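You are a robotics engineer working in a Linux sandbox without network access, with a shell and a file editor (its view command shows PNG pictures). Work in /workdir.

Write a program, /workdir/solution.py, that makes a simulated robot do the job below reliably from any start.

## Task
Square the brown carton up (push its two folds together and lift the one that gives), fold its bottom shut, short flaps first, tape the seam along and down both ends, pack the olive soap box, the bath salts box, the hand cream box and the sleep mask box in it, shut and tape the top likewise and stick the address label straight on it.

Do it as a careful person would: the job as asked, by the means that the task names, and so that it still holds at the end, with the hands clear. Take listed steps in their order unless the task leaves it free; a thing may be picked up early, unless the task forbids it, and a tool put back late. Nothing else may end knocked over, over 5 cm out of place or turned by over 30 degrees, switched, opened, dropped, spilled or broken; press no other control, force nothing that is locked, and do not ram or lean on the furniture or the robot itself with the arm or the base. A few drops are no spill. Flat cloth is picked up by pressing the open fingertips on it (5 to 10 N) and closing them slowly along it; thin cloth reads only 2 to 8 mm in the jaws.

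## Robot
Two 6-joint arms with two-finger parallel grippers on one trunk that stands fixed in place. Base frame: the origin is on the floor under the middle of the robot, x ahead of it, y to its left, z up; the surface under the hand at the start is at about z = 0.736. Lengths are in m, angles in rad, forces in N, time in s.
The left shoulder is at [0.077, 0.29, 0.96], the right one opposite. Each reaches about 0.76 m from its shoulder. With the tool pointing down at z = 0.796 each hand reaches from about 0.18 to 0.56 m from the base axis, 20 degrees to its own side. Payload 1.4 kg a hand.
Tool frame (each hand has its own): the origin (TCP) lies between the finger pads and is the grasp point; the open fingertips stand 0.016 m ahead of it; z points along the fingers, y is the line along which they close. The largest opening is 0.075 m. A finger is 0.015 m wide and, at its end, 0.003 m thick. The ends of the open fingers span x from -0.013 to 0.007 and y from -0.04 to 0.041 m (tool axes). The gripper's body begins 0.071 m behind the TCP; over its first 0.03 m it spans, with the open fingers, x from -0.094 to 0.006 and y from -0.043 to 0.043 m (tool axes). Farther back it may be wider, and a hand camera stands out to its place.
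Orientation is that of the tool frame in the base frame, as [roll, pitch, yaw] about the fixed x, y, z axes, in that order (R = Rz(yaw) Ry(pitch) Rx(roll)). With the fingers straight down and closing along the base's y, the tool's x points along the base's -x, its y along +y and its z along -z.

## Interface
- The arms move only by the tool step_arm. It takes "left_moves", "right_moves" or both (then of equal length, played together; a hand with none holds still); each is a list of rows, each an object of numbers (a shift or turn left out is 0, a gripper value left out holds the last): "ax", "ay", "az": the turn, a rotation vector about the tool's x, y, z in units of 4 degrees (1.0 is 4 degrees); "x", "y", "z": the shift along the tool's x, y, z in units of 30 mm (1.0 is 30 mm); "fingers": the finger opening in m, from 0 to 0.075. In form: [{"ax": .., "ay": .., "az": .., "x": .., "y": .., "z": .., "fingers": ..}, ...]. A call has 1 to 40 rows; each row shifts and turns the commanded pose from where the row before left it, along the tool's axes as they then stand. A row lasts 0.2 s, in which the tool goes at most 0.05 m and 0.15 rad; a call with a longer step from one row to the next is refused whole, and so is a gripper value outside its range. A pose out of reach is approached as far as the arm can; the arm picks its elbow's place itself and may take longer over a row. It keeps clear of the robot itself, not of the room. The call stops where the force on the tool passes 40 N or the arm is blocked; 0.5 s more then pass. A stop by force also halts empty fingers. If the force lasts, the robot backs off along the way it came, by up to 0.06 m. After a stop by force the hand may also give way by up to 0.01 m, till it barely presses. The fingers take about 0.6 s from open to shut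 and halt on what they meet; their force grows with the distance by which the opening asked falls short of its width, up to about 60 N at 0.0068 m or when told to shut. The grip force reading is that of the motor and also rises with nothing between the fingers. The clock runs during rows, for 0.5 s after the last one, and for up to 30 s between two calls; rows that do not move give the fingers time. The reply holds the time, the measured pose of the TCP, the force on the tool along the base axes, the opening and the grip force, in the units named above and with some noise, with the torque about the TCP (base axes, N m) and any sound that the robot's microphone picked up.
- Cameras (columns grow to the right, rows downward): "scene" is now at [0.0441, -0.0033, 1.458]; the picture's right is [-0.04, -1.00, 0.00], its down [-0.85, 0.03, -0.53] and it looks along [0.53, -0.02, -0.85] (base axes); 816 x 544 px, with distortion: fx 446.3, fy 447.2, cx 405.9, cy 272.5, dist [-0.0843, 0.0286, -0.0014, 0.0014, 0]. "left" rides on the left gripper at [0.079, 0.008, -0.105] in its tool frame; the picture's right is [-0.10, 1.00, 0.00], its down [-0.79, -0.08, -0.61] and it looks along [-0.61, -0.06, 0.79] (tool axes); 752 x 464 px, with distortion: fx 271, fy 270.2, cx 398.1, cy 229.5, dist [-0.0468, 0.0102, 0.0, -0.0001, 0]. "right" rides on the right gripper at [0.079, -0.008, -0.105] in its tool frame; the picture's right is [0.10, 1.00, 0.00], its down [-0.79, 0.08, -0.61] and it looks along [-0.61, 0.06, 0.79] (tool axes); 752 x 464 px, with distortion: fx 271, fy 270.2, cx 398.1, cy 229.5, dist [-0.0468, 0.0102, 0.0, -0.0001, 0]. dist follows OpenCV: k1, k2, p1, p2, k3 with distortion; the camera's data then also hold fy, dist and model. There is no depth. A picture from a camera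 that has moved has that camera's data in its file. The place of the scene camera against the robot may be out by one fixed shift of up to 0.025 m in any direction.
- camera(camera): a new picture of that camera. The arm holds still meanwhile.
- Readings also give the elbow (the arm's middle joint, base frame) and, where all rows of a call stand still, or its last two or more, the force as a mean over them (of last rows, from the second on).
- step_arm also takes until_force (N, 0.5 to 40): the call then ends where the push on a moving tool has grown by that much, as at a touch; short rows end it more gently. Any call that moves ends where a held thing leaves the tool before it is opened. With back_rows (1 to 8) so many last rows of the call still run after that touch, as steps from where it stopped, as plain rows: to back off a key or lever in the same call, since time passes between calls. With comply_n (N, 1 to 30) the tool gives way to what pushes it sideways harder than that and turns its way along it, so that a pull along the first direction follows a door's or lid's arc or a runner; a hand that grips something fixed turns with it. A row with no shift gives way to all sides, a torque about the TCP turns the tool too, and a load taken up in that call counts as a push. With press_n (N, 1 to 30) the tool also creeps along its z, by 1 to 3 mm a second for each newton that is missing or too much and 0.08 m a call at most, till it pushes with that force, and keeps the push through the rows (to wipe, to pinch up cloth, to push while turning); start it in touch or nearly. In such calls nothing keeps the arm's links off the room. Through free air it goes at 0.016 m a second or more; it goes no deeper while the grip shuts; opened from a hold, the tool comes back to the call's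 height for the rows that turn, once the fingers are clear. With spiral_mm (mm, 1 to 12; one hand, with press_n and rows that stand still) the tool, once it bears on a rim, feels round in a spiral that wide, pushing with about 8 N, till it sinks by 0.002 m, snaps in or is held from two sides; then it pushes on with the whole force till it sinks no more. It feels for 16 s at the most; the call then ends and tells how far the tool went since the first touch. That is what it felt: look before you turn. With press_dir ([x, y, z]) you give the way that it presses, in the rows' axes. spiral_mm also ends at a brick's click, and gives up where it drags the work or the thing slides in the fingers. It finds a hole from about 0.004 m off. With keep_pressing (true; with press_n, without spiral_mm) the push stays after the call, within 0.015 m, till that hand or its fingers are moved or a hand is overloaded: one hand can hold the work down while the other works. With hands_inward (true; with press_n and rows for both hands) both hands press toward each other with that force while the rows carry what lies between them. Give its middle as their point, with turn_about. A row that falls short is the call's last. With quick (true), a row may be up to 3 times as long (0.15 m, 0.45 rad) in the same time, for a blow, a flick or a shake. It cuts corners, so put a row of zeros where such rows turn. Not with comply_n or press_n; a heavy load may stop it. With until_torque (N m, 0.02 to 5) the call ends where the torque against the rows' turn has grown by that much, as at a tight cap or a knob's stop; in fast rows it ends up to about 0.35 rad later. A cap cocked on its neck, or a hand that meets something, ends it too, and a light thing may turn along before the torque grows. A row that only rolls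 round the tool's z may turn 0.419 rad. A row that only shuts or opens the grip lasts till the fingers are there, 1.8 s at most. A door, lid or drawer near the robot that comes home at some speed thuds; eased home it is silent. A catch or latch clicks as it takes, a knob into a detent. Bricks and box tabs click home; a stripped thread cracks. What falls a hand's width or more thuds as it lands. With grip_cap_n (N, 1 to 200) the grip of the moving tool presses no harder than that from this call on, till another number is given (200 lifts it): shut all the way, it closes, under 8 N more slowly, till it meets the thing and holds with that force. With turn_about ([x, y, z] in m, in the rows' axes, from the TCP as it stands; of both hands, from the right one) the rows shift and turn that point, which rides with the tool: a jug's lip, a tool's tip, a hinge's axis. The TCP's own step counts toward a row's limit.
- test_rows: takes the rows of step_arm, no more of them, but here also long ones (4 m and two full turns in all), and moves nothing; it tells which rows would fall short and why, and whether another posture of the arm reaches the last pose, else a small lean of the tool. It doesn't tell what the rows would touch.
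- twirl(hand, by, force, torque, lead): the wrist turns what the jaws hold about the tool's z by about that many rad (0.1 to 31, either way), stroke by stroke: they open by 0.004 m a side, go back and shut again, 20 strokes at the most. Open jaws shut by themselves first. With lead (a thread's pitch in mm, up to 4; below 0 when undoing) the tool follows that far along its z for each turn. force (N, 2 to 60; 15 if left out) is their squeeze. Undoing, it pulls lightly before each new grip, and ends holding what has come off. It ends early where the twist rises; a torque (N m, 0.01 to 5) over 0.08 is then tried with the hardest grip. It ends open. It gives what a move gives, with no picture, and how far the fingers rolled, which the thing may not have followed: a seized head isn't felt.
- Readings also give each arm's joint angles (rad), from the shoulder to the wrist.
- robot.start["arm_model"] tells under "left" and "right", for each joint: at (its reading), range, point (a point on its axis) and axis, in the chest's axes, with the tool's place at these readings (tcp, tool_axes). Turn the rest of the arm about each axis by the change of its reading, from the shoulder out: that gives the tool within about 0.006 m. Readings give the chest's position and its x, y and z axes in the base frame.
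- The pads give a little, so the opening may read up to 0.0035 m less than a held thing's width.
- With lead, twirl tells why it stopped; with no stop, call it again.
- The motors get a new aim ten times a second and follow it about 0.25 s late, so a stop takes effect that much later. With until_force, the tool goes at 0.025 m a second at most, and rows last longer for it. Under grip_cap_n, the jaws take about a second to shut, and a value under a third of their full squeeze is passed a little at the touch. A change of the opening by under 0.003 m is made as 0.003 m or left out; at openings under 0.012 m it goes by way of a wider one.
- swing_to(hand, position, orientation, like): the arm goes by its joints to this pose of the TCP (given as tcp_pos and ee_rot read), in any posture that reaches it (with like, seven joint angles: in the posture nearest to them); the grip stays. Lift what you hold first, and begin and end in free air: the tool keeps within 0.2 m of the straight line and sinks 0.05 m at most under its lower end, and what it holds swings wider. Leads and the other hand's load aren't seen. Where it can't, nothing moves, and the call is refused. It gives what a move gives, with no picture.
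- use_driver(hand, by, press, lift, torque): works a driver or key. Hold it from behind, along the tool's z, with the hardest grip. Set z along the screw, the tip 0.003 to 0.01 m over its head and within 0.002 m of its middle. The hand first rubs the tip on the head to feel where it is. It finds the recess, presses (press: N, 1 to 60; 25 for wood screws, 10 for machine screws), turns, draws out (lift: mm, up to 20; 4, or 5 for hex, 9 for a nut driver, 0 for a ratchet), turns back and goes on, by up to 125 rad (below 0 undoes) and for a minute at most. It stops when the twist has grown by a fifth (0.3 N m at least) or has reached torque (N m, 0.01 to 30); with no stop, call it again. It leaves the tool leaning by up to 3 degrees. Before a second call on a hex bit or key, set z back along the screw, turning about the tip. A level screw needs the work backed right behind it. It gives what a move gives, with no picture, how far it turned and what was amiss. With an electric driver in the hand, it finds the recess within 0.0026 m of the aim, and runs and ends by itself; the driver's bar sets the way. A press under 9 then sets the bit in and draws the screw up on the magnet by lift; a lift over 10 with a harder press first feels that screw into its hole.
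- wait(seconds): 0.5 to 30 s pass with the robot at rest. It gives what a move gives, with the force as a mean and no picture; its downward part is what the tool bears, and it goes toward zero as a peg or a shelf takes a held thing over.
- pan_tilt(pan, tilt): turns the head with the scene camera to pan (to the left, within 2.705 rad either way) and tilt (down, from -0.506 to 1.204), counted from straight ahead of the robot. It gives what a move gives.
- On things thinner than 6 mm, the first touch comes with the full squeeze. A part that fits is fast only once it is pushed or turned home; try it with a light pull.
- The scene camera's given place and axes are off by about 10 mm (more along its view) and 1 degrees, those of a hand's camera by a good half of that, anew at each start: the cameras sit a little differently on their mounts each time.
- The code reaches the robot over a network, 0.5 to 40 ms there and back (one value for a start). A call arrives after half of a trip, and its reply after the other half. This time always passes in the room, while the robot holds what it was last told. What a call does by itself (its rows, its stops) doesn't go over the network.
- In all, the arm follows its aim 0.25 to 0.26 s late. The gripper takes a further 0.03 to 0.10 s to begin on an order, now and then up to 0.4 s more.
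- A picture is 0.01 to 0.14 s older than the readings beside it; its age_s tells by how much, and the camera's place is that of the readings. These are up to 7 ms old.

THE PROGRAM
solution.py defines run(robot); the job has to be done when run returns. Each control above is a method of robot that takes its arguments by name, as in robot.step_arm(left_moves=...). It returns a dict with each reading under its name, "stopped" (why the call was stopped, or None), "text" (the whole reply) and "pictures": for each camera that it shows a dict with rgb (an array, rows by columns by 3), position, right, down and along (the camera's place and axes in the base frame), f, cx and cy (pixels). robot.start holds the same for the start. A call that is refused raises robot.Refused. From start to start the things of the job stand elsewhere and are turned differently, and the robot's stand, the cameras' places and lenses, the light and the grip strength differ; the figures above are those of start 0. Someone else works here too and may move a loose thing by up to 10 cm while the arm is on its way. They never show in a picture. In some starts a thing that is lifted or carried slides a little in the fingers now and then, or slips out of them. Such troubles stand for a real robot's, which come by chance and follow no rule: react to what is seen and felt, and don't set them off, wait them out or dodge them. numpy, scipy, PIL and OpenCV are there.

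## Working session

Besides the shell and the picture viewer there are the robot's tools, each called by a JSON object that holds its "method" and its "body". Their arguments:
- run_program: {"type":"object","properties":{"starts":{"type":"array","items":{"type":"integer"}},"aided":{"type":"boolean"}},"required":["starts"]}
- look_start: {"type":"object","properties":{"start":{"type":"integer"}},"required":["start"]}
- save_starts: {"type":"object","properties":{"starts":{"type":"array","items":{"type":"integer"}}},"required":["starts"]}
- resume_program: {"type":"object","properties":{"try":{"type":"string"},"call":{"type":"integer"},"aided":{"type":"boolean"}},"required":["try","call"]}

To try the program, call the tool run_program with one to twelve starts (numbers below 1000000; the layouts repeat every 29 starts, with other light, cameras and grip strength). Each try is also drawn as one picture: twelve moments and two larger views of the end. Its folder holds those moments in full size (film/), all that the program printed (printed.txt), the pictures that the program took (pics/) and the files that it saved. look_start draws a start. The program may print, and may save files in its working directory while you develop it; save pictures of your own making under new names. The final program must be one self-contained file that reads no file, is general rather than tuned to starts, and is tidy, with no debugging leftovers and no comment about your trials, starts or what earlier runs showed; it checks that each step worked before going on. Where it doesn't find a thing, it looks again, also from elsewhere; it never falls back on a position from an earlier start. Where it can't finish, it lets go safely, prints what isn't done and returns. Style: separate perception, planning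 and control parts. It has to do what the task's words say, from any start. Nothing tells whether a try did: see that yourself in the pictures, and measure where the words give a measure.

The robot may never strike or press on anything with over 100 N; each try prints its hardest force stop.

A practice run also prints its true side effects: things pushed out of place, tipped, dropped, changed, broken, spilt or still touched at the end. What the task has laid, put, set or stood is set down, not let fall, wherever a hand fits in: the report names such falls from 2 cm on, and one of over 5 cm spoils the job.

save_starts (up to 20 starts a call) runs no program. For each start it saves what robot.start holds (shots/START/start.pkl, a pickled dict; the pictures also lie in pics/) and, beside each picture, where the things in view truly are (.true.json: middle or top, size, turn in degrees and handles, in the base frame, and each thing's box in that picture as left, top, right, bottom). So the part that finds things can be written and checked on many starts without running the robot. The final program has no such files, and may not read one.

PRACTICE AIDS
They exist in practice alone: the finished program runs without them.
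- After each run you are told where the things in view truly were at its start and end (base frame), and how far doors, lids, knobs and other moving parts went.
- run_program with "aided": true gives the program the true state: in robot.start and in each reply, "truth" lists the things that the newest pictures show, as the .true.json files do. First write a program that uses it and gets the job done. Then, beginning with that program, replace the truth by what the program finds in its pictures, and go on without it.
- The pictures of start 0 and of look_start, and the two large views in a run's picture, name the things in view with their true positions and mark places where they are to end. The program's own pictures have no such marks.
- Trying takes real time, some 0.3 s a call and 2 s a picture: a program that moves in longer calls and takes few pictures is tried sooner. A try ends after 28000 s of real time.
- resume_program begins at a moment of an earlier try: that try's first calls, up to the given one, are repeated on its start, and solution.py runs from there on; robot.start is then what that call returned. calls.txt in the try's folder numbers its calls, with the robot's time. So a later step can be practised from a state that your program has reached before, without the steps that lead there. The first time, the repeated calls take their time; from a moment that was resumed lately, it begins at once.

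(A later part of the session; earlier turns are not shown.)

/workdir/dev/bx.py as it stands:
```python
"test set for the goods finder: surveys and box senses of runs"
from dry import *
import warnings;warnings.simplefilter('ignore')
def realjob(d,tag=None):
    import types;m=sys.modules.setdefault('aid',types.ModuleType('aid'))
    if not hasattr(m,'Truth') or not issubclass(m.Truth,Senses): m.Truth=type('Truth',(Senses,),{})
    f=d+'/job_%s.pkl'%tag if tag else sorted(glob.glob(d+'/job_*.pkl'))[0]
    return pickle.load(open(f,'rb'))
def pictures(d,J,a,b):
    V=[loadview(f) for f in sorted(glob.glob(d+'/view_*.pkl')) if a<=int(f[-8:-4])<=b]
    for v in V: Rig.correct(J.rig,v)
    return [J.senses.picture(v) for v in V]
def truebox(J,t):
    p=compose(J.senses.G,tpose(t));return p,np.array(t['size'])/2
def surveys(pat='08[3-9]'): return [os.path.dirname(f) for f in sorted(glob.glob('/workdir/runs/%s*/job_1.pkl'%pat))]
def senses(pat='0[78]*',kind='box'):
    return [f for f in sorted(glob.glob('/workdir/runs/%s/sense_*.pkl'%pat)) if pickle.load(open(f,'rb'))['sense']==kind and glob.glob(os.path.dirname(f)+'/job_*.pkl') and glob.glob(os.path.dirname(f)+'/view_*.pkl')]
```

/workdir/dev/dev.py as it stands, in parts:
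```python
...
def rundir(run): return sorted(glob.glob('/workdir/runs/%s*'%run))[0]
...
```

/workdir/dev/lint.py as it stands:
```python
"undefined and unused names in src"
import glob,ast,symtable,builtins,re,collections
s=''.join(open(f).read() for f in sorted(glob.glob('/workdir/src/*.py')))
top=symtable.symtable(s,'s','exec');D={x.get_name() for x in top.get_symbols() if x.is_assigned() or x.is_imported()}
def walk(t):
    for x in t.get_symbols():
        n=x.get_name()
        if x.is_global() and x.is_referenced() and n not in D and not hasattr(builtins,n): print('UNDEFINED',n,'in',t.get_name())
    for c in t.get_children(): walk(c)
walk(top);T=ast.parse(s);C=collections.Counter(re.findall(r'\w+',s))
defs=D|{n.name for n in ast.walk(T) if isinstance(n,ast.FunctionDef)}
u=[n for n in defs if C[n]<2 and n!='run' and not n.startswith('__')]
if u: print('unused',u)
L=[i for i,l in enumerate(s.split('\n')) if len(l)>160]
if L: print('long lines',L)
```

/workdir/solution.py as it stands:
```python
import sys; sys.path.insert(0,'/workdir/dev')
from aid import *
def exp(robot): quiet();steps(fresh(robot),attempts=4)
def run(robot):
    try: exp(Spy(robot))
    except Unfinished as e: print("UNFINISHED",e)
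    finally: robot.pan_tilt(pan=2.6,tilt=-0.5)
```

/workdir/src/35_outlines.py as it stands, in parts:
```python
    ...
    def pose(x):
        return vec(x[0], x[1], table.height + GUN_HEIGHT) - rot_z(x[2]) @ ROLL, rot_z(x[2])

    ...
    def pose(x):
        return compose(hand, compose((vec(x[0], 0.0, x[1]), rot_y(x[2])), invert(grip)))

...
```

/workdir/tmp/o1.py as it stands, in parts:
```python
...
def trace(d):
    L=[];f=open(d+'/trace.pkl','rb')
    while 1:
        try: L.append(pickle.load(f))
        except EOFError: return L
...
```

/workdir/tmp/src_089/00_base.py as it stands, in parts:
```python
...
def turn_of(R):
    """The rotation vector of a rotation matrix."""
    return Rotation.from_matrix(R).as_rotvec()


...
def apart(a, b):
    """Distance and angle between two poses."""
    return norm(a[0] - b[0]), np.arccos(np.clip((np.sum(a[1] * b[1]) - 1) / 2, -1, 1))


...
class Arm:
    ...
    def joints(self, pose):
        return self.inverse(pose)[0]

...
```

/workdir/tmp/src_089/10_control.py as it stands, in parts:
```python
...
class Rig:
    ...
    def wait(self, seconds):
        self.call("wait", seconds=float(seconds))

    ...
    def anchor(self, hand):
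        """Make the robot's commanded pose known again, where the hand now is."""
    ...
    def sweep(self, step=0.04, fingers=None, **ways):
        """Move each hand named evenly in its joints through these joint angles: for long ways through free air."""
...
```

```bash
cd /workdir && cat src/45_senses.py src/40_carton.py
```

```text
# ======================================================================================
# Perception: looking at the work
# ======================================================================================

CAMERAS = ("scene",) + HANDS


def near(seen, expected, name):
    """A pose that was seen, unless the thing has been moved."""
    if np.max(np.divide(apart(found(seen, name), expected), (0.035, 0.3))) > 1:
        raise Unfinished("the %s is not where it was" % name)
    return seen


def doubts_at_rest(carton):
    rigid = carton.shut(LOWER) or carton.flaps[UPPER, LEFT] > 0.9
    return doubts(angle=1.2 if rigid else 6, flaps=8 if carton.stands() and not carton.shut(UPPER) else 2)


class Senses:
    """Takes pictures and finds in them how a thing differs from what is expected of it."""

    def __init__(self, rig):
        self.rig, self.table, self.usual = rig, None, {}

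    def picture(self, view):
        return Picture(view, self.table.bare, self.usual.get(view.name))

    def pictures(self, *cameras):
        cameras = cameras or [camera for camera in CAMERAS if camera == "scene" or not len(self.rig.load[camera].balls)]
        return [self.picture(self.rig.look(camera)) for camera in cameras]

    def sights(self, pictures):
        return [CartonSight(picture, self.table) for picture in pictures]

    def lags(self, expected):
        """Where the hands are, less where they were aimed."""
        return {hand: self.rig.lag(hand) for hand in expected}

    def carton(self, expected):
        """The carton on the table."""
        sights = self.sights(self.pictures())
        carton = fit_carton(sights, expected, doubts_at_rest(expected))
        near(carton.wall(NEAR) if agreement(sights, carton) > 0.45 else None, expected.wall(NEAR), "carton")
        return carton

    def hanging(self, expected):
        """The carton as it hangs by its left flap."""
        sights = self.sights(self.pictures())
        carton = fit_carton(sights, expected, doubts(0.006, 0.006, 6, 6, 10, (1, 1, 1, 6)), lambda carton: carton.flap(LEFT))
        return found(carton if agreement(sights, carton) > 0.5 else None, "carton in the hand")

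    def gun(self, expected):
        return near(find_gun(self.pictures("scene", "right"), self.table), expected, "tape gun")

    def gun_grip(self, expected):
        return found(find_gun_grip(self.pictures(*CAMERAS), self.rig.pose("right"), expected), "tape gun in the hand")

    def box(self, expected, name, half, hand):
        return near(found(find_goods(name, self.pictures("scene", hand), self.table, (expected, half), False), name)[0], expected, name)

    def label(self, expected):
        return near(fit_label(self.pictures("scene", "left"), expected, (0.008, 0.008, 0.0005, 0.08)), expected, "label")

    def calibrate(self, views, flat):
        """Find the robot's errors from views of the flat carton, and give that's true pose."""
        own = [[view for view in views if view.name == hand] for hand in HANDS]
        tips = [(mine[0], pixels) for mine, pixels in zip(own, map(find_fingertips, own)) if pixels is not None]
        for reaches in ((50, 50, 35, 20, 10, 5, 3, 3), (10, 5, 3, 3)):
            sightings = [pair for pair in ((view, sight_flat_carton(view, flat, reaches)) for view in views) if pair[1]]
            if min(sum(view.name == hand for view, _ in sightings) for hand in HANDS) < 4:
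                raise Unfinished("the hands' cameras do not see the flat carton")
            flat, misfit = calibrate(self.rig, flat, sightings, tips)
            for view in views:
                self.rig.correct(view)
        self.rig.aim = {hand: self.rig.pose(hand) for hand in HANDS}
        if misfit > 6:
            raise Unfinished("the views of the flat carton do not agree")
        return flat


# ======================================================================================
# Perception: the carton, by its outline and its edges
# ======================================================================================

RIM = np.array([(x, 0.0, z) for z in (-1, 1) for x in np.linspace(-0.88, 0.88, 8)]
               + [(x, 0.0, z) for x in (-1, 1) for z in np.linspace(-0.75, 0.75, 4)])
RIM_STEP = np.where(np.abs(RIM[:, :1]) < 1, 0.25 * X, 0.5 * UP)
RIM_USED = ((RIM[:, 2] > -1) | (np.arange(12)[:, None] < 4)).ravel()       # a crease counts once


def rim_points(boxes, rim=RIM):
    middles, axes, halves = boxes
    return (middles[:, None] + (rim * halves[:, None]) @ axes.transpose(0, 2, 1)).reshape(-1, 3)[RIM_USED]


def depths(view, boxes, pixels):
    """The depth at which the rays through some pixels first meet one of the boxes; infinite if they miss."""
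    middles, axes, halves = boxes
    eyes, slopes = (view.pose[0] - middles)[:, None] @ axes, 1 / (view.rays(pixels) @ axes + 1e-12)
    middle, half = -eyes * slopes, halves[:, None] * np.abs(slopes)
    entry, leave = (middle - half).max(2), (middle + half).min(2)
    return np.where((entry < leave) & (leave > 0), entry, np.inf).min(0)


class CartonSight:
    """What one picture says about the carton: where board shows, and where edges do. Off the table, brown says little."""

    EDGE_WORTH = 3.0      # an edge counts as much as so many pixels of outline

    def __init__(self, picture, table):
        self.view, self.open = picture.view, picture.open
        self.board = (2 * picture.board() - 1) * (1 - picture.red()) * picture.open
        rays = coarse_rays(self.view)
        backed_by_table = table.inset(self.view.pose[0] + rays * (table.height - self.view.pose[0][2]) / np.minimum(rays[..., 2:], -1e-6)) > 0
        self.evidence = np.minimum(self.board, 0.15 + 0.85 * cv2.resize(np.float32(backed_by_table), self.open.shape[::-1]))
        self.slopes = np.dstack([cv2.Sobel(picture.light, -1, *order) * picture.open / 8 for order in ((1, 0), (0, 1))])

    def edges(self, boxes):
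        """The rim points in sight: indices, pixels, steps along the edge, normals, and 1 or -1 by the side that is off the carton."""
        view, points = self.view, rim_points(boxes)
        pixels, depth = view.project(points), local(view.pose, points)[:, 2]
        shown = np.flatnonzero((depth > 0.05) & (sample(self.open, pixels) > 0.5) & (depths(view, boxes, pixels) > depth - 0.008))
        pixels, scale = pixels[shown], view.focal[0] / depth[shown, None]
        steps, faces = (view.project(rim_points(boxes, RIM + by)[shown]) - pixels for by in (RIM_STEP, Y))
        normals = steps[:, ::-1] * (1, -1) / norm(steps, axis=1, keepdims=True)
        off = [np.all([np.isinf(depths(view, boxes, pixels + side * by * scale * normals)) for by in (0.004, 0.014)], 0) for side in (1, -1)]
        outward = off[0] * 1.0 - off[1]
        return shown, pixels + (outward * np.abs(np.sum(faces * normals, 1)))[:, None] * normals, steps, normals, outward

    def profiles(self, image, pixels, steps, normals, offsets):
        """Across each piece of edge: the values of an image, and the evidence of an edge."""
        spots = pixels[:, None, None] + offsets[:, None, None] * normals[:, None, None] + vec(-0.33, 0, 0.33)[:, None] * steps[:, None, None]
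        slopes = sample(self.slopes, spots)
        across = np.sum(slopes * normals[:, None, None], -1) ** 2
        return sample(image, spots).mean(2), self.EDGE_WORTH * ((across / (np.sum(slopes ** 2, -1) + 0.025 ** 2)) ** 2).mean(2)

    def support(self, carton):
        """How well the picture agrees with a carton. Edges that fall on each other count once."""
        _, pixels, steps, normals, _ = self.edges(stacked(carton.panels()))
        edge = self.profiles(self.evidence, pixels, steps, normals, np.arange(-2.0, 2.1))[1].max(1) - 0.3 * self.EDGE_WORTH
        lengths, offsets = norm(steps, axis=1), pixels - pixels[:, None]
        overlaps = np.clip((lengths + lengths[:, None]) / 2 - norm(offsets, axis=2), 0, np.minimum(lengths, lengths[:, None]))
        lengths *= lengths / np.sum(overlaps * (np.abs(np.sum(offsets * normals[:, None], 2)) < 4) * (normals @ normals.T) ** 4, 1)
        return (covered(self.view, self.evidence, list(map(corners, carton.panels()))) + 3 * edge @ lengths) * self.weight(carton)

    def weight(self, carton):
        return max(norm(self.view.pose[0] - carton.pose[0]), 0.15) / self.view.focal[0] / 0.025

    def linearised(self, carton, varied, reach):
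        """How far each rim point in sight moves across its edge toward the varied cartons, and its scores up to `reach` either way."""
        shown, pixels, steps, normals, outward = self.edges(stacked(carton.panels()))
        places = np.array([self.view.project(rim_points(stacked(one.panels()))[shown]) for one in [carton] + varied])
        board, edge = self.profiles(self.evidence, pixels, steps, normals, np.arange(-reach, reach + 1.0))
        scores = outward[:, None] * (np.cumsum(board, 1) - board / 2) + ndimage.gaussian_filter1d(edge, 0.7 + reach / 30, 1)
        return np.sum((places[1:] - places[0]) * normals, 2).T, scores * norm(steps, axis=1, keepdims=True) * self.weight(carton)


def doubts(across=0.015, height=0.001, tilt=0.7, yaw=5.0, angle=3.0, flaps=8.0):
    """How far a carton may be from what is expected of it; the angles are given in degrees."""
    return np.r_[across, across, height, rad([tilt, tilt, yaw, angle]), rad(flaps) * np.ones(4)]


def fit_carton(sights, expected, doubt, anchor=lambda carton: carton.wall(NEAR)):
    """The carton near an expected one that agrees best with the sights. The doubts about its pose are those of the frame anchor(carton)."""
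    rng, z, (point, axes) = np.random.default_rng(0), np.zeros(len(doubt)), anchor(expected)

    def varied(z):
        x = z * doubt
        carton = Carton(expected.pose, expected.angle + x[6], expected.flaps + np.outer((1, 0), x[7:]))
        return carton.moved(anchor(carton), (point + x[:3], turn(x[3:6]) @ axes))

    for spread, reach in ((1.3, 45), (0.7, 25), (0.3, 12), (0.12, 6)):
        carton, neighbours = varied(z), [varied(z + 0.01 * step) for step in np.eye(len(z))]
        motions, scores = map(np.vstack, zip(*(sight.linearised(carton, neighbours, reach) for sight in sights)))
        middle, covariance, rows = z, spread ** 2 * np.eye(len(z)), np.arange(len(scores)) * (2 * reach + 1)
        for _ in range(14):
            brood = rng.multivariate_normal(middle, covariance, 240)
            part, whole = np.modf(np.clip(100 * (brood - z) @ motions.T + reach, 0, 2 * reach - 0.01) + rows)
            totals = np.sum(scores.take(whole.astype(int)) * (1 - part) + scores.take(whole.astype(int) + 1) * part, 1)
            steps = brood[np.argsort(2 * np.sum(brood ** 2, 1) - totals)[:30]] - middle
            middle, covariance = middle + steps.mean(0), 0.3 * covariance + 0.7 * steps.T @ steps / len(steps)
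        z = middle
    return varied(z)


def support(sights, carton):
    return sum(sight.support(carton) for sight in sights)


def agreement(sights, carton):
    """The share of a carton's outline that has board inside it, and an edge or something else outside."""
    sums = np.zeros(2)
    for sight in sights:
        _, pixels, steps, normals, outward = sight.edges(stacked(carton.panels()))
        board, edge = sight.profiles(sight.board, pixels, steps, normals * outward[:, None], np.linspace(-0.26, 0.26, 7) / sight.weight(carton))
        ends = np.maximum(1 - board[:, -1], 2 * edge[:, 2:-2].max(1) / sight.EDGE_WORTH) * np.maximum(board[:, 0], 0) / 2
        weights = np.abs(outward) * norm(steps, axis=1) * sight.weight(carton)
        sums += weights @ ends, weights.sum()
    return sums[0] / (sums[1] + 1)


def scan_flaps(sights, carton):
    """The carton with each upper flap at the angle, of all at which it can rest, that the sights support best."""
    for wall in SIDES + ENDS:
        now = deg(carton.flaps[UPPER, wall])
        if wall in SIDES or carton.flaps[UPPER, list(SIDES)].max() < 1:
            angles = [now] + [angle for angle in (*range(-21, 60 if wall in SIDES else 85, 7), 90) if abs(angle - now) > 14]
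            carton = carton.folded([wall], max(angles, key=lambda angle: support(sights, carton.folded([wall], angle)) + 15 * (angle == now)))
    return carton


def place_carton(sights, carton, spread):
    """The carton shifted and turned on the table to where its rough outline covers the most board."""
    points = local(carton.pose, np.vstack([corners(panel) for panel in carton.panels()]))
    points, weights = points[ConvexHull(points).vertices], [sight.weight(carton) ** 2 for sight in sights]

    def pose(x):
        return carton.pose[0] + (x[0], x[1], 0.0), rot_z(x[2]) @ carton.pose[1]

    def cover(x):
        return 0.003 * sum(weight * covered(sight.view, sight.evidence, [place(pose(x), points)]) for sight, weight in zip(sights, weights))

    return carton.at(pose(search(cover, np.zeros(3), (spread, spread, 6 * spread), np.inf, 20, 1)[0]))


def find_carton(sights, guesses, doubt):
    """The carton at rest: as the first guess has it if that agrees with the sights, else as the best of them has it; or None."""
    def fitted(carton):
        for _ in range(2):
            carton = fit_carton(sights, carton, doubt(carton))
            scanned = scan_flaps(sights, carton) if carton.stands() else carton
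            if np.abs(scanned.flaps - carton.flaps).max() < 0.01:
                return carton
            carton = scanned
        return fit_carton(sights, carton, doubt(carton))

    carton = fitted(guesses[0])
    if agreement(sights, carton) < 0.75:
        carton = max([carton] + [fitted(place_carton(sights, guess, 0.06)) for guess in guesses], key=partial(support, sights))
    return carton if agreement(sights, carton) > 0.5 else None


def tape_shares(pictures, carton):
    """How much of the right end's strip, of the seam and of the left end's strip is taped; None for what is not in sight."""
    down, along = np.linspace(0.04, 0.015, 6), np.linspace(-0.1, 0.1, 21)
    shares = []
    for normal, line in ((X, [(END, 0.0, z) for z in down]), (UP, [(x, 0.0, TOP) for x in along]), (-X, [(-END, 0.0, z) for z in down])):
        points = place(carton.pose, np.array(line)[:, None] + np.outer((-0.008, 0.008, -0.055, 0.055), Y))
        worths = [unit(local(carton.pose, picture.view.pose[0]) - line[0]) @ normal * sample(picture.open, picture.view.project(points)).min()
                  for picture in pictures]
        best = pictures[np.argmax(worths)]
        colours = sample(np.dstack([best.light / 0.075, best.warm / 0.12, best.green / 0.035]), best.view.project(points))
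        unlike = norm(colours[:, :2] - colours[:, 2:].mean(1, keepdims=True), axis=2)
        shares.append(np.mean(unlike > 1) if max(worths) > 0.2 else None)
    return shares
```

```bash
cd /workdir && cat dev/build.py dev/mk.sh dev/aid.py
```

```text
import glob
def source(): return ''.join(open(f).read() for f in sorted(glob.glob('/workdir/src/*.py')))
if __name__=='__main__': open('/workdir/solution.py','w').write(source())
#!/bin/bash
{ echo "import sys; sys.path.insert(0,'/workdir/dev')"; echo "from aid import *"; cat; cat <<'X'
def run(robot):
    try: exp(Spy(robot))
    except Unfinished as e: print("UNFINISHED",e)
    finally: robot.pan_tilt(pan=2.6,tilt=-0.5)
X
} > /workdir/solution.py
python3 /workdir/dev/lint.py
"runs Job steps with logging; truth senses where asked"
from feas import *
class Truth(Senses):
    "logs the senses against the truth; saves the pictures for offline work"
    USE=set();G=None
    def true_carton(s,e):
        for g in (e,e.inverted()):
            c=true_carton(s.now,g);c=c.at(compose(s.G,c.pose));c=c if g is e else c.inverted()
            if c.pose[1][:,2]@e.pose[1][:,2]>-.3: break
        return c
    def true(s,n,e,*a):
        if n in('carton','hanging'): return s.true_carton(e)
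        if n=='gun': p=compose(s.G,tpose(s.now['red tape gun']));return vec(*p[0][:2],e[0][2]),p[1]
        if n=='label': p=compose(s.G,tpose(s.now['address label']));y0=heading(e[1][:,0]);return p[0],rot_z(y0+wrap(heading(p[1][:,1])-y0,np.pi))
        if n=='box':
            t=s.now[a[0]];p=compose(s.G,tpose(t));y=heading(p[1][:,int(t['size'][1]>t['size'][0])]);y0=heading(e[1][:,0]);return p[0],rot_z(y0+wrap(y-y0,np.pi))
        if n=='gun_grip':
            g=s.now['red tape gun'];P=compose(s.rig.pose('right'),invert(e));c=local(P,place(s.G,g['centre']));d=c-local(P,place(s.G,g['handles'][0]))
            return compose(invert((c,rot_y(-np.arctan2(d[2],d[0])))),e)
def diff(a,e):
    if isinstance(a,Carton): return '%s th%.0f up%s lo%s'%(diff(a.pose,e.pose),deg(a.angle),*np.round(deg(a.flaps)).astype(int))
    return 'd%s r%s'%(np.round(local(e,a[0])*1000).astype(int),np.round(deg(turn_of(e[1].T@a[1]))).astype(int))
def sq(t): return ' '.join(t.split()).replace('[ ','[')
def logged(s,n,e,a,real,tag=''):
    r=s.rig.robot;n0=r.n;s.now={};got=full=None;look=Rig.look;AG.clear()
    def lk(rig,name='scene'): v=look(rig,name);s.now.update(v.truth);return v
    Rig.look=lk
    try: full=real();got=full[0] if tag and n=='box' else full
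    except Unfinished as x:
        if n not in s.USE or tag: raise
        print('   sense',n,'failed:',x)
    finally:
        Rig.look=look
        try: t=s.true(n,got or e,*a) if s.now and s.G else None
        except (KeyError,AttributeError) as x: t=None
        pickle.dump(dict(sense=n,find=bool(tag),expected=e,details=a,true=t,got=got,views=(n0+1,r.n),usual=s.usual),open('sense_%04d.pkl'%r.n,'wb'))
        big=got is None or (t is not None and worst_err(got,t)>.008)
        line=sq('#%d %s%s %s'%(r.n,tag,n,diff(got or t or e,e))+(' FAILED' if got is None else ' ERR '+err(got,t) if t is not None else '')+(' ag%.2f'%AG[-1] if AG else ''))
        with open('trace.txt','a') as f: print(line,file=f)
        if big or LOUD: print(line)
    return t if n in s.USE and t is not None and not tag else full
LOUD=[];AG=[]
_ag=sol.agreement
def ag(*a): AG.append(_ag(*a));return AG[-1]
sol.agreement=ag
_ts=sol.tape_shares
def ts(*a): r=_ts(*a);print('tape shares',[None if x is None else round(float(x),2) for x in r]);return r
sol.tape_shares=ts
def worst_err(g,t): return .6*norm(rim_points(stacked(g.panels()))-rim_points(stacked(t.panels())),axis=1)[:160].max() if isinstance(g,Carton) else np.dot(apart(g,t),(1,.05))
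def wrapsense(n): setattr(Truth,n,lambda s,e,*a:logged(s,n,e,a,lambda:getattr(Senses,n)(s,e,*a)))
def err(g,t): return diff(Carton(g.pose,g.angle-t.angle,g.flaps-t.flaps),t) if isinstance(g,Carton) else diff(g,t)
for n in('carton','hanging','gun','gun_grip','box','label'): wrapsense(n)
_find=Bench.find
def find(J,name,finder,*places):
    J.rest();n,e={'carton':('carton',J.carton),'tape gun':('gun',J.gun),'label':('label',J.label)}.get(name) or (('box',J.goods[name][0]) if name in GOODS else ('label',finder.keywords['guess']))
    return logged(J.senses,n,e,(name,),lambda:_find(J,name,finder,*places),'find ')
Bench.find=find
_perf=Job.perform
def perform(s,p):
    if not s.rig.load['left'].source or 1: save(s,'c%d'%s.rig.robot.n,True)
    print('> #%d'%s.rig.robot.n,p.manoeuvre.func.__name__,brief(result(p)),worst(p) if p.ease()<.001 else '');return _perf(s,p)
Job.perform=perform
_call=Rig.call
def call(s,name,**kw):
    "trace of each move to trace.txt"
    r=_call(s,name,**kw)
    if name=='step_arm':
        import traceback
        w=next(('%s:%d'%(fr.name,fr.lineno) for fr in traceback.extract_stack()[::-1] if ('60_moves' in fr.filename or '80_job' in fr.filename) and fr.name!='roll'),'')
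        T=s.robot.now;t=''
        try: c=true_carton(T);t='C%s y%.0f z%s th%.0f %s'%(np.round(c.pose[0]*1000).astype(int),deg(heading(c.pose[1][:,0])),np.round(c.pose[1][:,2],2),deg(c.angle),np.round(deg(c.flaps)).astype(int).ravel())
        except Exception: c=None
        with open('trace.txt','a') as f: print(sq('#%d %s %s %s'%(s.robot.n,w,' '.join('%s lag%s P%s w%.1f'%(h[0],np.round(s.lag(h)*1000).astype(int),np.round(s.push(h)).astype(int),s.width(h)*1000) for h in HANDS if h+'_moves' in kw),t)),file=f)
        with open('trace.pkl','ab') as f: pickle.dump(dict(n=s.robot.n,where=w,T=T,aim=dict(s.aim),pose={h:s.pose(h) for h in HANDS},w={h:s.width(h) for h in HANDS},load=dict(s.load),text=r['text'],t=r.get('t')),f)
    return r
Rig.call=call
def save(J,i,quiet=False):
    r=J.rig.robot;J.rig.robot=None;J.rig.reading={k:v for k,v in J.rig.reading.items() if k!='pictures'}
    pickle.dump((J,r.n,r.T),open('job_%s.pkl'%i,'wb'));J.rig.robot=r
    if not quiet: print('== step',i,'at call',r.n,'t %.0f cpu %.0f'%(J.rig.reading['t'],time.process_time()))
def load(robot,run,i):
    J,robot.n,T=pickle.load(open(rundir(run)+'/job_%s.pkl'%i,'rb'));J.rig.robot=robot;robot.T={**T,**robot.T};return J
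def quiet():
    "everything goes to log.txt; only troubles are printed"
    import builtins;P=builtins.print
    def pr(*a,**k):
        if 'file' in k: return P(*a,**k)
        t=' '.join(map(str,a))
        with open('log.txt','a') as f: P(t,file=f)
        if t.startswith(('Trouble','UNFIN','The label')): P(t[:130])
    builtins.print=pr
def steps(J,first=0,last=99,attempts=2):
    sol.ATTEMPTS=attempts
    for i,(n,f) in list(enumerate(J.steps()))[first:last+1]:
        if not J.carry_out(n,f):
            for c in CAMERAS: J.rig.look(c)
            save(J,'end');break
        if i==0 and J.rig.robot.T:
            from data import gauge
            J.senses.G=gauge(flat_of(J.carton),J.rig.robot.T)
        save(J,i+1)
    return J
def fresh(robot): rig=Rig(robot);return Job(rig,Truth(rig))
def quick(robot):
    "a Job as after the survey, from the stored world of this start (0..28)"
    from data import gauge,raw
    s=int(os.getcwd().split('start')[-1]);r0,f,B,g,l,tb,bases=world(s);rig=Rig(robot);rig.arm,rig.mount=r0.arm,r0.mount
    for h in HANDS: rig.anchor(h)
    rig.turn_head(-0.2,1.0)
    J=Job(rig,Truth(rig));J.table,J.carton,J.goods,J.gun,J.gun_home,J.label=tb,lying(f,rad(2)),B,g,g,l;J.senses.table=tb;J.senses.G=gauge(f,raw(s)[3]);J.senses.usual=bases if isinstance(bases,dict) else {}
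    J.rest();return J
```

```bash
cd /workdir && cat tmp/j1.py tmp/o1.py | head -40; ls runs/089_start46 | head -20; head -c 1500 runs/089_start46/calls.txt
```

```text
import sys;sys.path.insert(0,'/workdir/dev');sys.path.insert(0,'/workdir/tmp')
from bx import *
from o1 import trace
import re
"j1.py run hand calls...: aimed joints, joint lag, remarks in the reply"
d=rundir(sys.argv[1]);J=realjob(d)[0];h=sys.argv[2];N=list(map(int,sys.argv[3:]));A=J.rig.arm[h]
for t in trace(d):
    if t['n'] in N:
        q,s=A.inverse(t['aim'][h]);x=[l for l in t['text'].split('\n') if not re.match(r'(t:|left|right|chest|head)',l)]
        print(t['n'],np.round(deg(q)).astype(int),'short %.0f'%(s*1000),'lag',np.round(deg(A.joints(t['pose'][h])-q)).astype(int),' '.join(x)[:200])
import sys;sys.path.insert(0,'/workdir/dev')
from dry import *
import warnings;warnings.simplefilter('ignore')
def trace(d):
    L=[];f=open(d+'/trace.pkl','rb')
    while 1:
        try: L.append(pickle.load(f))
        except EOFError: return L
def gaugeof(d):
    import types;m=sys.modules.setdefault('aid',types.ModuleType('aid'))
    if not hasattr(m,'Truth'): m.Truth=type('Truth',(),{})
    return pickle.load(open(sorted(glob.glob(d+'/job_*.pkl'))[0],'rb'))[0].senses.G
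if __name__=='__main__':
  for d in sorted(sum((glob.glob('/workdir/runs/%s*'%r) for r in sys.argv[1:]),[])):
    if not os.path.exists(d+'/trace.pkl') or not glob.glob(d+'/job_*.pkl'): continue
    L=trace(d);G=None
    for i,t in enumerate(L):
        if t['where'].startswith('lift:') and not L[i-1]['where'].startswith('lift:'):
            G=G or gaugeof(d);o={h:[] for h in HANDS}
            for u in [L[i-3]]+L[i-1:i+3]:
                if not u['where'].startswith(('lift','open')): break
                c=true_carton(u['T']);c=c.at(compose(G,c.pose))
                for h in HANDS:
                    s=SIDE[h];P=u['pose'][h];tips=place(P,[(0,k*(u['w'][h]/2+.003),.016) for k in(-1,1)]+[(0,k*(u['w'][h]/2),.016) for k in(-1,1)])
                    W_=c.wall(NEAR if h=='left' else FAR);seam=place(W_,(-LONG/2,BOARD/2,0))
                    z=np.sort(tips[:,2])-seam[2]
                    o[h].append(z[1] if h=='right' else z[-1])
            R=L[i-1]['pose']['right'][1];th=max(deg(true_carton(u['T']).angle) for u in L[i:i+5])
            print(d.split('/')[-1],t['n'],'R',np.round(np.array(o['right'])*1000,1),'L',np.round(np.array(o['left'])*1000,1),'lean %.0f acr %.0f'%(deg(np.arcsin(abs(R[2,1]))),deg(np.arcsin(R[2,0]))),'Lacr %.0f'%deg(np.arcsin(L[i-1]['pose']['left'][1][2,0])),'OK' if th>8 else '--')
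calls.txt
film
film.png
job_1.pkl
job_10.pkl
job_11.pkl
job_2.pkl
job_3.pkl
job_4.pkl
job_5.pkl
job_6.pkl
job_7.pkl
job_8.pkl
job_9.pkl
job_c102.pkl
job_c134.pkl
job_c177.pkl
job_c194.pkl
job_c216.pkl
job_c255.pkl
1 0.8 s swing_to
2 1.5 s swing_to
3 4.2 s step_arm
4 5.2 s pan_tilt
5 5.3 s camera
6 11.2 s step_arm
7 11.3 s camera
8 13.2 s step_arm
9 13.2 s camera
10 15.0 s step_arm
11 15.1 s camera
12 16.8 s step_arm
13 16.8 s camera
14 18.4 s step_arm
15 18.4 s camera
16 20.2 s step_arm
17 20.2 s camera
18 21.8 s step_arm
19 21.8 s camera
20 25.6 s step_arm
21 25.6 s camera
22 28.2 s step_arm
23 28.2 s camera
24 31.2 s step_arm
25 31.3 s camera
26 35.2 s step_arm
27 35.3 s camera
28 42.5 s step_arm
29 45.2 s step_arm
30 45.3 s camera
31 48.5 s step_arm
32 48.5 s camera
33 51.6 s step_arm
34 51.7 s camera
35 55.5 s step_arm
36 55.5 s camera
37 57.2 s step_arm
38 57.3 s camera
39 62.5 s step_arm
40 62.5 s camera
41 65.3 s step_arm
42 65.3 s camera
43 67.3 s step_arm
44 67.3 s camera
45 69.3 s step_arm
46 69.3 s camera
47 73.7 s step_arm
48 73.7 s camera
49 76.5 s step_arm
50 76.5 s camera
51 78.7 s step_arm
52 78.7 s camera
53 101.8 s step_arm
54 106.3 s step_arm
55 139.3 s step_arm
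56 140.0 s step_arm
57 140.8 s step_arm
58 140.8 s camera
59 140.8 s camera
60 142.2 s step_arm
61 142.9 s step_arm
62 143.7 s step_arm
63 145.0 s step_arm
64 148.6 s step_arm
65 149.7 s step_arm
66 153.5 s step_arm
67 154.2 s step_arm
68 155.6 s step_arm
69 156.4 s step_arm
70 157.8 s step_arm
71 159.1 s step_arm
72 161.1 s step_arm
73 165.0 s step_arm
74 165.1 s camera
75 165.1 s camera
76 165.2 s camera
77 170.0 s step_arm
78 175.0 s step_arm
79 175.7 s step_arm
80 176.7 s step_arm
81 176.7 s camera
82 176
```

```bash
cd /workdir && cat > tmp/r1.py <<'E'
import sys;sys.path.insert(0,'/workdir/dev');sys.path.insert(0,'/workdir/tmp')
from bx import *
from o1 import trace
for r in sys.argv[1:]:
  d=rundir(r);L=trace(d)
  sw=[int(l.split()[0]) for l in open(d+'/calls.txt') if 'swing' in l]
  print(r,'swings',sw)
  for h in HANDS:
    out=[];last=None
    for t in L:
        at=apart(t['aim'][h],WATCH[h])[0]<.002
        if at and not last:
            out.append('%d:%s%s'%(t['n'],np.round((t['pose'][h][0]-t['aim'][h][0])*1000).astype(int),np.round(deg(turn_of(t['pose'][h][1]@t['aim'][h][1].T)),1)))
        last=at
    print(' ',h,' '.join(' '.join(out).split()).replace('[ ','['))
E
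python3 tmp/r1.py 089_start46 089_start50 089_start48
```

```text
089_start46 swings [1, 2, 144, 414]
  left 53:[2 1 -1][0.1 0.4 0.4] 73:[2 0 1][0.5 0. 0.2] 98:[0 -2 0][0.2 -0.4 -0.1] 130:[0 -1 3][0.3 -0.5 -0.2] 167:[1 0 0][-0.1 -0.1 0.1] 212:[0 1 1][0.2 -0.1 0.2] 252:[2 0 2][0.2 0.1 -0. ] 310:[0 1 0][0.2 0.3 -0. ] 339:[1 2 -1][0.5 0.6 -0. ] 360:[2 1 0][0.1 -0.1 0.1] 398:[2 -1 0][0. 0.2 -0.2] 417:[0 2 0][0.4 -0. 0.2] 438:[-2 1 -2][-0.1 0.4 0.2] 469:[-1 2 -1][0.2 0.3 0.1] 478:[-2 0 0][-0.3 0.1 -0.1] 499:[-2 4 1][0.1 -0. 0.2] 517:[-2 4 1][0.1 -0.1 0.4] 643:[0 2 2][-0.3 -0. 0.5] 706:[-5 2 -3][0.2 0.6 0.2] 748:[0 2 0][-0.4 0.2 0.3] 807:[-2 2 1][-0.2 0.3 0.1] 838:[-2 3 1][0.2 -0.2 0.1] 863:[0 1 0][-0.2 0.1 0.4]
  right 54:[0 1 -3][0.8 0.6 -0.1] 99:[-3 2 -5][0.4 0.8 -0.1] 131:[-1 0 -3][-1.1 -0. 0.2] 174:[1 2 -8][-0.5 0.3 0.7] 191:[1 -1 -8][-1.7 0.2 0.8] 213:[-1 0 -9][-1.5 0.7 1. ] 248:[-1 0 -10][-1.2 0.9 1.1] 317:[2 -4 -10][-1.7 0.5 0.4] 340:[1 -1 -7][-1.7 0.3 1. ] 361:[1 0 -8][-2. 0.5 0.8] 399:[0 -2 -6][-1.9 0.4 0.9] 418:[0 -1 -8][-2.2 0.8 1.3] 479:[1 -2 -11][-1.6 1.2 1.1] 519:[1 -3 -9][-1.8 1.2 1.3] 564:[3 -3 -13][-1.3 1.6 0.7] 592:[1 0 -12][-1.1 1.8 1.4] 619:[1 -3 -11][-1.3 1.5 0.7] 668:[2 -2 -4][-1.6 0.8 1.4] 685:[0 -1 -9][-1.7 1.3 1.5] 707:[0 -1 -10][-2. 1.1 1.2] 744:[2 -1 -8][-1.7 1.2 1. ] 814:[0 -5 -7][-2. 0.9 0.7] 839:[0 0 -7][-2.1 1. 1.2] 864:[0 1 0][-2.9 0.7 1.2] 879:[0 -1 0][-3.1 0.7 1.1] 893:[0 -1 -9][-2. 1.1 1.2]
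089_start50 swings [1, 2, 97]
  left 53:[-1 -1 1][-0.1 -0.2 0.2] 83:[2 1 4][0. -0.9 0.1] 120:[-1 0 1][-0.2 -0.2 0.2] 164:[-1 0 -1][-0.2 -0.2 0.1] 204:[-2 -1 -1][-0.1 0. 0.1] 261:[-1 0 -1][0. 0.2 0.1] 347:[-1 -1 1][-0.1 -0.6 0. ] 377:[0 -1 1][-0. -0.4 0.2] 397:[0 0 4][-0. -1.1 0.1] 438:[1 1 5][0.4 -1. 0.2] 458:[-2 -2 1][0. -0.1 0.2] 506:[-2 0 -6][0.1 0.9 0. ] 554:[-2 -1 -3][-0.1 0.4 0.4] 602:[0 2 2][0.2 -0.8 0.1] 642:[-3 0 1][0.2 -0.5 0.4] 689:[-2 0 2][0.2 -0.5 0.4] 710:[-4 0 2][-0.1 -0.3 0.2]
  right 54:[0 0 -3][0.7 0.6 0.2] 84:[0 0 -2][0.1 0.2 -0.1] 126:[2 -3 -4][-0.7 0.1 0.4] 143:[1 0 -7][-0.2 0.6 0.8] 165:[2 -3 -4][-0.8 0.2 0.7] 200:[3 -1 -5][-0.5 0.4 0.8] 268:[2 -1 -4][-0.5 0.9 0.7] 355:[1 -4 -5][-0.7 0.5 0.9] 378:[2 -4 -6][-0.9 0.7 1.1] 398:[3 -3 -7][-0.6 0.7 0.7] 439:[3 -4 -5][-0.7 0.5 0.7] 484:[3 -2 -6][-0.7 0.7 1. ] 532:[2 -3 -1][-1.2 0.3 0.7] 581:[1 -2 -6][-0.2 0.9 0.9] 628:[3 -5 -6][-0.5 0.1 0.6] 666:[2 -2 -7][-0. 1. 0.8] 690:[1 -2 -7][0.3 1.1 0.7]
089_start48 swings [1, 2]
  left 53:[0 0 2][-0.1 -0.4 0.3] 94:[1 -1 -1][0. 0.3 -0. ] 127:[0 -1 -2][-0. 0.3 0.2] 157:[1 0 0][-0. 0. 0.1] 192:[0 0 -2][-0.1 0.1 -0. ] 230:[-2 0 -1][0.1 0. 0. ] 245:[-1 0 -3][0.1 0. 0.3] 266:[1 -2 -2][0.2 0.5 0. ] 308:[2 -2 -1][0.2 -0. 0.1] 361:[0 -1 0][0.2 0.3 -0. ] 389:[0 -3 1][-0. 0.2 -0.2] 409:[0 -3 -2][0. 0.5 0.2] 432:[2 -1 -2][0.1 0.4 0.1] 478:[-1 -2 -4][0.2 0.5 0.1] 523:[0 -2 3][0.1 -0.6 0.1] 569:[-1 -1 -3][0.2 0.2 0.2] 610:[-1 0 -5][-0. 0.9 0. ] 650:[0 -1 -3][0.2 0.1 -0.1] 704:[-1 0 -8][0.3 0.8 0.1] 741:[-1 -2 -2][0.4 0.3 0.1]
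  right 54:[0 1 -2][0.5 0.7 0.1] 64:[-1 1 -1][0.3 0.5 0.2] 95:[0 0 -1][-0.2 0.1 0.2] 134:[-1 1 -2][0.3 0. -0. ] 158:[0 3 -1][-0.3 0.5 0.1] 193:[0 -1 -1][0.3 0. -0.2] 267:[2 1 -1][-0.4 0.1 0.3] 304:[2 1 -2][0.2 0.4 -0. ] 367:[2 0 -1][0.4 0.7 0.1] 390:[1 1 0][-0.1 0.4 0. ] 410:[2 0 -1][-0.5 0.5 0.3] 458:[1 2 -4][0.8 1. 0.1] 501:[2 2 -2][0.7 0.5 0.1] 547:[3 -1 0][0.1 0.5 0.6] 590:[1 -1 -3][0.1 0.6 0.3] 611:[1 -1 -3][-0.1 0.5 0.4] 646:[2 -1 -2][0.5 0.6 0.5] 711:[1 -1 -3][0.9 0.5 0.5] 742:[1 -2 1][-0.1 0.1 0.4] 757:[3 -2 -4][0.8 0.6 0.5] 770:[2 -1 -4][0.6 0.6 0.5]
```

```bash
cd /workdir && grep -E '^#(14[0-6]|41[0-8]) ' runs/089_start46/trace.txt | cut -c1-150; grep -E '^#(9[4-9]) ' runs/089_start50/trace.txt | cut -c1-150; cat src/00_base.py | sed -n 95,260p
```

```text
#140 lift_and_shear:155 l lag[1 -5 2] P[-1 1 1] w50.0 C[401 -286 776] y-94 z[-1. 0.07 -0. ] th25 [0 0 0 0 0 0 0 1]
#141 lift_and_shear:155 l lag[-1 3 -5] P[-1 0 1] w50.0 C[401 -287 774] y-94 z[-1. 0.07 -0. ] th23 [0 0 0 0 0 0 0 1]
#142 lift_and_shear:155 l lag[0 0 3] P[-1 0 0] w50.0 C[401 -287 774] y-94 z[-1. 0.07 -0. ] th23 [0 0 0 0 0 0 0 1]
#143 lift_and_shear:156 l lag[1 -1 6] P[-1 0 0] w26.8 C[407 -289 771] y-93 z[-1. 0.06 0. ] th21 [0 0 0 -7 0 0 0 1]
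#145 lift_and_shear:156 l lag[0 -2 5] P[1 -1 -1] w26.6 C[409 -289 771] y-93 z[-1. 0.06 0. ] th21 [0 0 0 -7 0 0 0 1]
#146 lift_and_shear:158 l lag[5 -3 7] P[-1 0 -2] w3.6 C[401 -292 770] y-90 z[-1. -0.01 0.06] th16 [0 0 0 -46 1 0 0 0]
#410 pick_box:571 l lag[0 2 0] P[-1 -1 3] w71.8 C[362 -216 791] y-97 z[0. 0. -1.] th88 [0 90 0 0 0 0 1 0]
#411 pick_box:572 l lag[-1 4 -1] P[-3 -2 5] w48.4 C[362 -216 791] y-97 z[0. 0. -1.] th88 [0 90 0 0 0 0 1 0]
#412 pick_box:574 l lag[0 3 2] P[0 -1 1] w48.4 C[362 -216 791] y-97 z[0. 0. -1.] th88 [0 90 0 0 0 0 1 0]
#413 put_box:585 l lag[15 113 37] P[-9 -16 17] w33.8 C[362 -216 791] y-97 z[-0. -0. -1.] th88 [0 0 90 90 0 0 1 0]
#415 perform:157 l lag[0 0 0] P[0 0 0] w0.0 r lag[-1 1 -2] P[1 0 0] w0.0 C[362 -216 791] y-97 z[-0. -0. -1.] th88 [0 0 90 90 0 0 1 0]
#416 back_off:721 l lag[-1 3 0] P[0 0 0] w0.0 C[362 -216 791] y-97 z[0. -0. -1.] th88 [0 0 0 90 0 0 1 0]
#417 rest:37 l lag[0 2 0] P[1 -1 0] w0.0 C[362 -216 791] y-97 z[0. 0. -1.] th88 [90 90 90 0 0 0 1 0]
#418 rest:37 r lag[-1 -1 -9] P[1 -1 1] w0.0 C[362 -216 791] y-97 z[0. 0. -1.] th88 [90 90 90 0 0 0 1 0]
#94 lift_and_shear:155 l lag[1 1 1] P[1 -1 -1] w50.4 C[507 -105 771] y-111 z[-0.93 0.36 -0. ] th26 [0 0 0 0 1 0 0 0]
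#95 lift_and_shear:155 l lag[0 -1 -1] P[0 0 1] w50.4 C[507 -105 771] y-111 z[-0.93 0.36 -0. ] th26 [0 0 0 0 1 0 0 0]
#96 lift_and_shear:156 l lag[8 -3 6] P[-2 0 1] w26.7 C[516 -111 767] y-110 z[-0.94 0.35 0.02] th22 [0 0 0 -9 1 0 0 0]
#98 lift_and_shear:156 l lag[6 -3 6] P[-1 1 0] w26.7 C[514 -110 767] y-110 z[-0.94 0.35 0.02] th22 [0 0 0 -9 1 0 0 0]
#99 lift_and_shear:158 l lag[7 -2 7] P[-1 0 0] w3.0 C[504 -113 772] y-109 z[-0.94 0.32 0.1 ] th18 [0 0 0 -41 2 0 0 -1]
def shifted(pose, by):
    return (pose[0] + by,) + pose[1:]


def above(pose, height):
    return pose[0] + height * UP, pose[1]


def backed(pose, distance):
    """A tool pose drawn back along the fingers."""
    return pose[0] - distance * pose[1][:, 2], pose[1]


def swung(pose, pivot, rotation):
    """The pose turned about a point by a rotation vector."""
    Q = turn(rotation)
    return pivot + Q @ (pose[0] - pivot), Q @ pose[1]


def pushing(pose, force):
    """A pose in which the tool also pushes with a force."""
    return pose[0], pose[1], np.asarray(force, float)


def push_of(pose):
    return pose[2] if len(pose) > 2 else np.zeros(3)


def blend(a, b, t):
    return a[0] + (b[0] - a[0]) * t, a[1] @ turn(turn_of(a[1].T @ b[1]) * t), push_of(a) + (push_of(b) - push_of(a)) * t


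def apart(a, b):
    """Distance and angle between two poses."""
    return norm(a[0] - b[0]), np.arccos(np.clip((np.sum(a[1] * b[1]) - 1) / 2, -1, 1))


def search(ease, start, spread, enough=0.012, rounds=40, tries=3):
    """Numbers near `start` for which ease(numbers) is as large as can be, up to `enough`; and that ease.

    An evolution strategy that learns its spread, begun anew and wider if it ends short."""
    start, spread = np.array(start, float), np.array(spread, float)
    count, rng = len(start), np.random.default_rng(0)
    weights = unit(np.log(count + 4.5) - np.log(np.arange(1, count + 5))) ** 2

    def rated(z):
        value = ease(start + z * spread)
        return min(value, enough) - 0.001 * z @ z / count, value, z

    best = rated(np.zeros(count))
    for attempt in range(tries):
        middle, covariance = rng.normal(0, attempt / 2, count), np.eye(count) * (1 + attempt)
        for done in range(rounds):
            if best[1] >= enough and (done > 5 or not best[2].any()):
                break
            brood = sorted(map(rated, rng.multivariate_normal(middle, covariance, 2 * len(weights))), key=lambda r: -r[0])
            best = max(best, brood[0], key=lambda r: r[0])
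            steps = np.array([z for _, _, z in brood[:len(weights)]]) - middle
            middle, covariance = middle + weights @ steps, 0.8 * covariance + 0.2 * (steps.T * weights) @ steps
        if best[1] > enough / 3:
            break
    return start + best[2] * spread, best[1]


# ======================================================================================
# The robot's model
# ======================================================================================

HANDS = ("left", "right")
SIDE = {"left": 1, "right": -1}
OTHER = {"left": "right", "right": "left"}
DOWN = np.diag([-1.0, 1.0, -1.0])
OPEN, EMPTY = 0.075, 0.00005                  # the fingers' widest opening, and the most that they read with nothing in them
TIP = vec(0.0, 0.0, 0.016)                    # end of the fingers, tool frame
JOINT_MIN = vec(-2.58, -1.535, 0.035, -1.535, 0.035, -2.059)
JOINT_MAX = vec(2.58, 2.059, 3.054, 1.535, 3.106, 2.059)
SHUNNED = vec(0.0, 0.0, 0.0, 0.0, 0.08, 0.0)    # the ends of the fifth joint's range, where the fourth and the sixth line up
UPPER_ARM, FOREARM, WRIST_LINK = 0.264, vec(0.245, 0.0, 0.06), 0.074
WRIST_TO_TCP = vec(0.044, 0.0, 0.1663)
STIFFNESS = vec(80.0, 80.0, 80.0, 10.0, 10.0, 10.0)   # of the motors, N m per rad
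FLEX = vec(1.2, 1.2, 1.2, 9.0, 8.0, 8.0) * 1e-3   # sag that the motors miss, rad per N m of the arm's weight
GIVE = 0.5 * FLEX                                 # the same for loads on the tool


# Balls (x, y, z, radius) that cover one finger, from its inner face outward, and the rest of the hand.
FINGER_BALLS = np.array([(0.001, 0.001, 0.012, 0.004), (-0.004, 0.003, 0.002, 0.005)]
                        + [(x, 0.006, -0.012, 0.0065) for x in (-0.002, -0.018)]
                        + [(x, 0.01, -0.03, 0.0105) for x in (-0.006, -0.023, -0.04)]
                        + [(x, 0.018, -0.057, 0.0165) for x in (-0.011, -0.042, -0.073)])
HAND_BALLS = np.array([(x, y, -0.086, 0.017) for x in (-0.079, -0.056, -0.032, -0.009) for y in (-0.029, 0.0, 0.029)]
                      + [(x, 0.0, -0.123, 0.01) for x in (0.0, 0.02, 0.04, 0.06)] + [(0.089, 0.0, -0.121, 0.02)]
                      + [(-0.044, 0.0, z, 0.031) for z in (-0.115, -0.14, -0.166)])
FOREARM_BALLS = np.array([(x, 0.0, 0.06, 0.038) for x in (0.245, 0.205, 0.165)]
                         + [(0.125, 0.0, 0.053, 0.04), (0.085, 0.0, 0.046, 0.046), (0.04, 0.0, 0.04, 0.055), (0.0, 0.0, 0.0, 0.05)])


# What a hand holds, in its tool frame: balls that cover it, its weight and where that acts, and its working point.
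# `source` is a pose in which the hand can let go of it.
Load = namedtuple("Load", "balls weight centre point source", defaults=(np.zeros((0, 4)), 0.0, TIP, TIP, None))


def hand_balls(width):
    finger = FINGER_BALLS + (0.0, width / 2, 0.0, 0.0)
    return np.vstack([finger, finger * (1, -1, 1, 1), HAND_BALLS])


class Arm:
    """The links of one arm, with its shoulder shifted from the nominal place."""

    def __init__(self, hand, shift=(0.0, 0.0, 0.0)):
        self.side = SIDE[hand]
        self.shoulder = vec(0.06, 0.3 * self.side, 0.96) + shift

    def chain(self, q):
        """Tool pose, and a point and the axis of each joint."""
        s = self.side
        R1 = rot_z(-s * q[0])
        p2 = self.shoulder + 0.02 * R1[:, 0]
        p3 = p2 + R1 @ vec(np.sin(q[1]), 0, np.cos(q[1])) * UPPER_ARM
        p4 = p3 + R1 @ rot_y(q[1] + q[2] - np.pi / 2) @ FOREARM
        R4 = R1 @ rot_y(q[1] + q[2] + q[3] - np.pi)
        p5 = p4 - WRIST_LINK * R4[:, 2]
        R5 = R4 @ rot_x(s * (q[4] - np.pi / 2))
        R = R5 @ rot_z(s * q[5]) @ DOWN
        points = np.array([self.shoulder, p2, p3, p4, p5, p5])
        axes = np.array([-s * UP, R1[:, 1], R1[:, 1], R1[:, 1], s * R4[:, 0], s * R5[:, 2]])
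        return (p5 + R @ WRIST_TO_TCP, R), points, axes

    def forward(self, q):
        return self.chain(q)[0]

    def inverse(self, pose):
        """Joint angles for a tool pose, and by how far the arm is too short (it is stretched then)."""
        s = self.side
        w = pose[0] - pose[1] @ WRIST_TO_TCP - self.shoulder
        yaw = heading(w)
        R = rot_z(-yaw) @ pose[1]
        pitch = np.arctan2(R[0, 2], R[2, 2])
        r = np.hypot(w[0], w[1]) - 0.02 - WRIST_LINK * np.sin(pitch)
        z = w[2] - WRIST_LINK * np.cos(pitch)
        fore, d = norm(FOREARM), max(np.hypot(r, z), 1e-6)
        c = (d * d + UPPER_ARM ** 2 - fore ** 2) / (2 * d * UPPER_ARM)
        q2 = np.arctan2(r, z) - np.arccos(min(max(c, -1), 1))
        q3 = np.arctan2(r - UPPER_ARM * np.sin(q2), z - UPPER_ARM * np.cos(q2)) + np.arctan2(FOREARM[2], FOREARM[0]) - q2
        M = rot_y(pitch - np.pi).T @ R @ DOWN
        q = vec(-s * yaw, q2, q3 % (2 * np.pi), wrap(pitch - q2 - q3),
                np.pi / 2 + s * np.arctan2(-M[1, 2], M[2, 2]), s * np.arctan2(-M[0, 1], M[0, 0]))
        return q, d - UPPER_ARM - fore

    def joints(self, pose):
        return self.inverse(pose)[0]

    def jacobian(self, q, at):
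        """How a point of the tool moves with each joint, 3 by 6."""
        pose, points, axes = self.chain(q)
        return cross(axes.T, (place(pose, at) - points).T)

    def balls(self, q, width, load=Load()):
        """Centres and radii of balls that cover the load, the fingers, the hand and the arm, in that order."""
        pose, points, axes = self.chain(q)
        p2, p3, p4, p5 = points[1:5]
        hand, wrist = np.vstack([load.balls, hand_balls(width)]), self.side * axes[4]
        forearm = (p3, rot_z(-self.side * q[0]) @ rot_y(q[1] + q[2] - np.pi / 2))
        centres = [place(pose, hand[:, :3]), p5 + 0.063 * wrist, p5 + 0.028 * wrist, (p4 + p5) / 2 + 0.03 * wrist,
                   place(forearm, FOREARM_BALLS[:, :3]), p3 + np.outer((0.2, 0.4, 0.6, 0.8), p2 - p3)]
        return np.vstack(centres), np.r_[hand[:, 3], 0.039, 0.033, 0.033, FOREARM_BALLS[:, 3], [0.042] * 4]
```

```bash
cd /workdir && dev/mk.sh <<'E'
def exp(robot):
    rig=Rig(robot)
    for h in HANDS: rig.anchor(h)
    W={h:rig.arm[h].joints(WATCH[h]) for h in HANDS}
    def show(t):
        print(t,' '.join('%s %s %s'%(h[0],np.round(rig.lag(h)*1000).astype(int),np.round(deg(turn_of(rig.pose(h)[1]@rig.aim[h][1].T)),1)) for h in HANDS),'t',rig.reading['t'])
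    rig.sweep(**{h:[W[h]] for h in HANDS});show('begin')
    rng=np.random.default_rng(0)
    for k in range(4):
        for i in range(4):
            rig.sweep(**{h:[W[h]+rng.uniform(-1,1,6)*(.15,.1,.1,.4,.6,.8) for _ in range(3)]+[W[h]] for h in HANDS})
        show('sweeps')
    for k in range(2):
        rig.wait(30);rig.wait(30);rig.sweep(**{h:[W[h]+.1,W[h]] for h in HANDS});show('waited')
    for h in HANDS: rig.anchor(h)
    rig.sweep(**{h:[W[h]+.1,W[h]] for h in HANDS});show('anchored')
E
```

```text
(no output)
```

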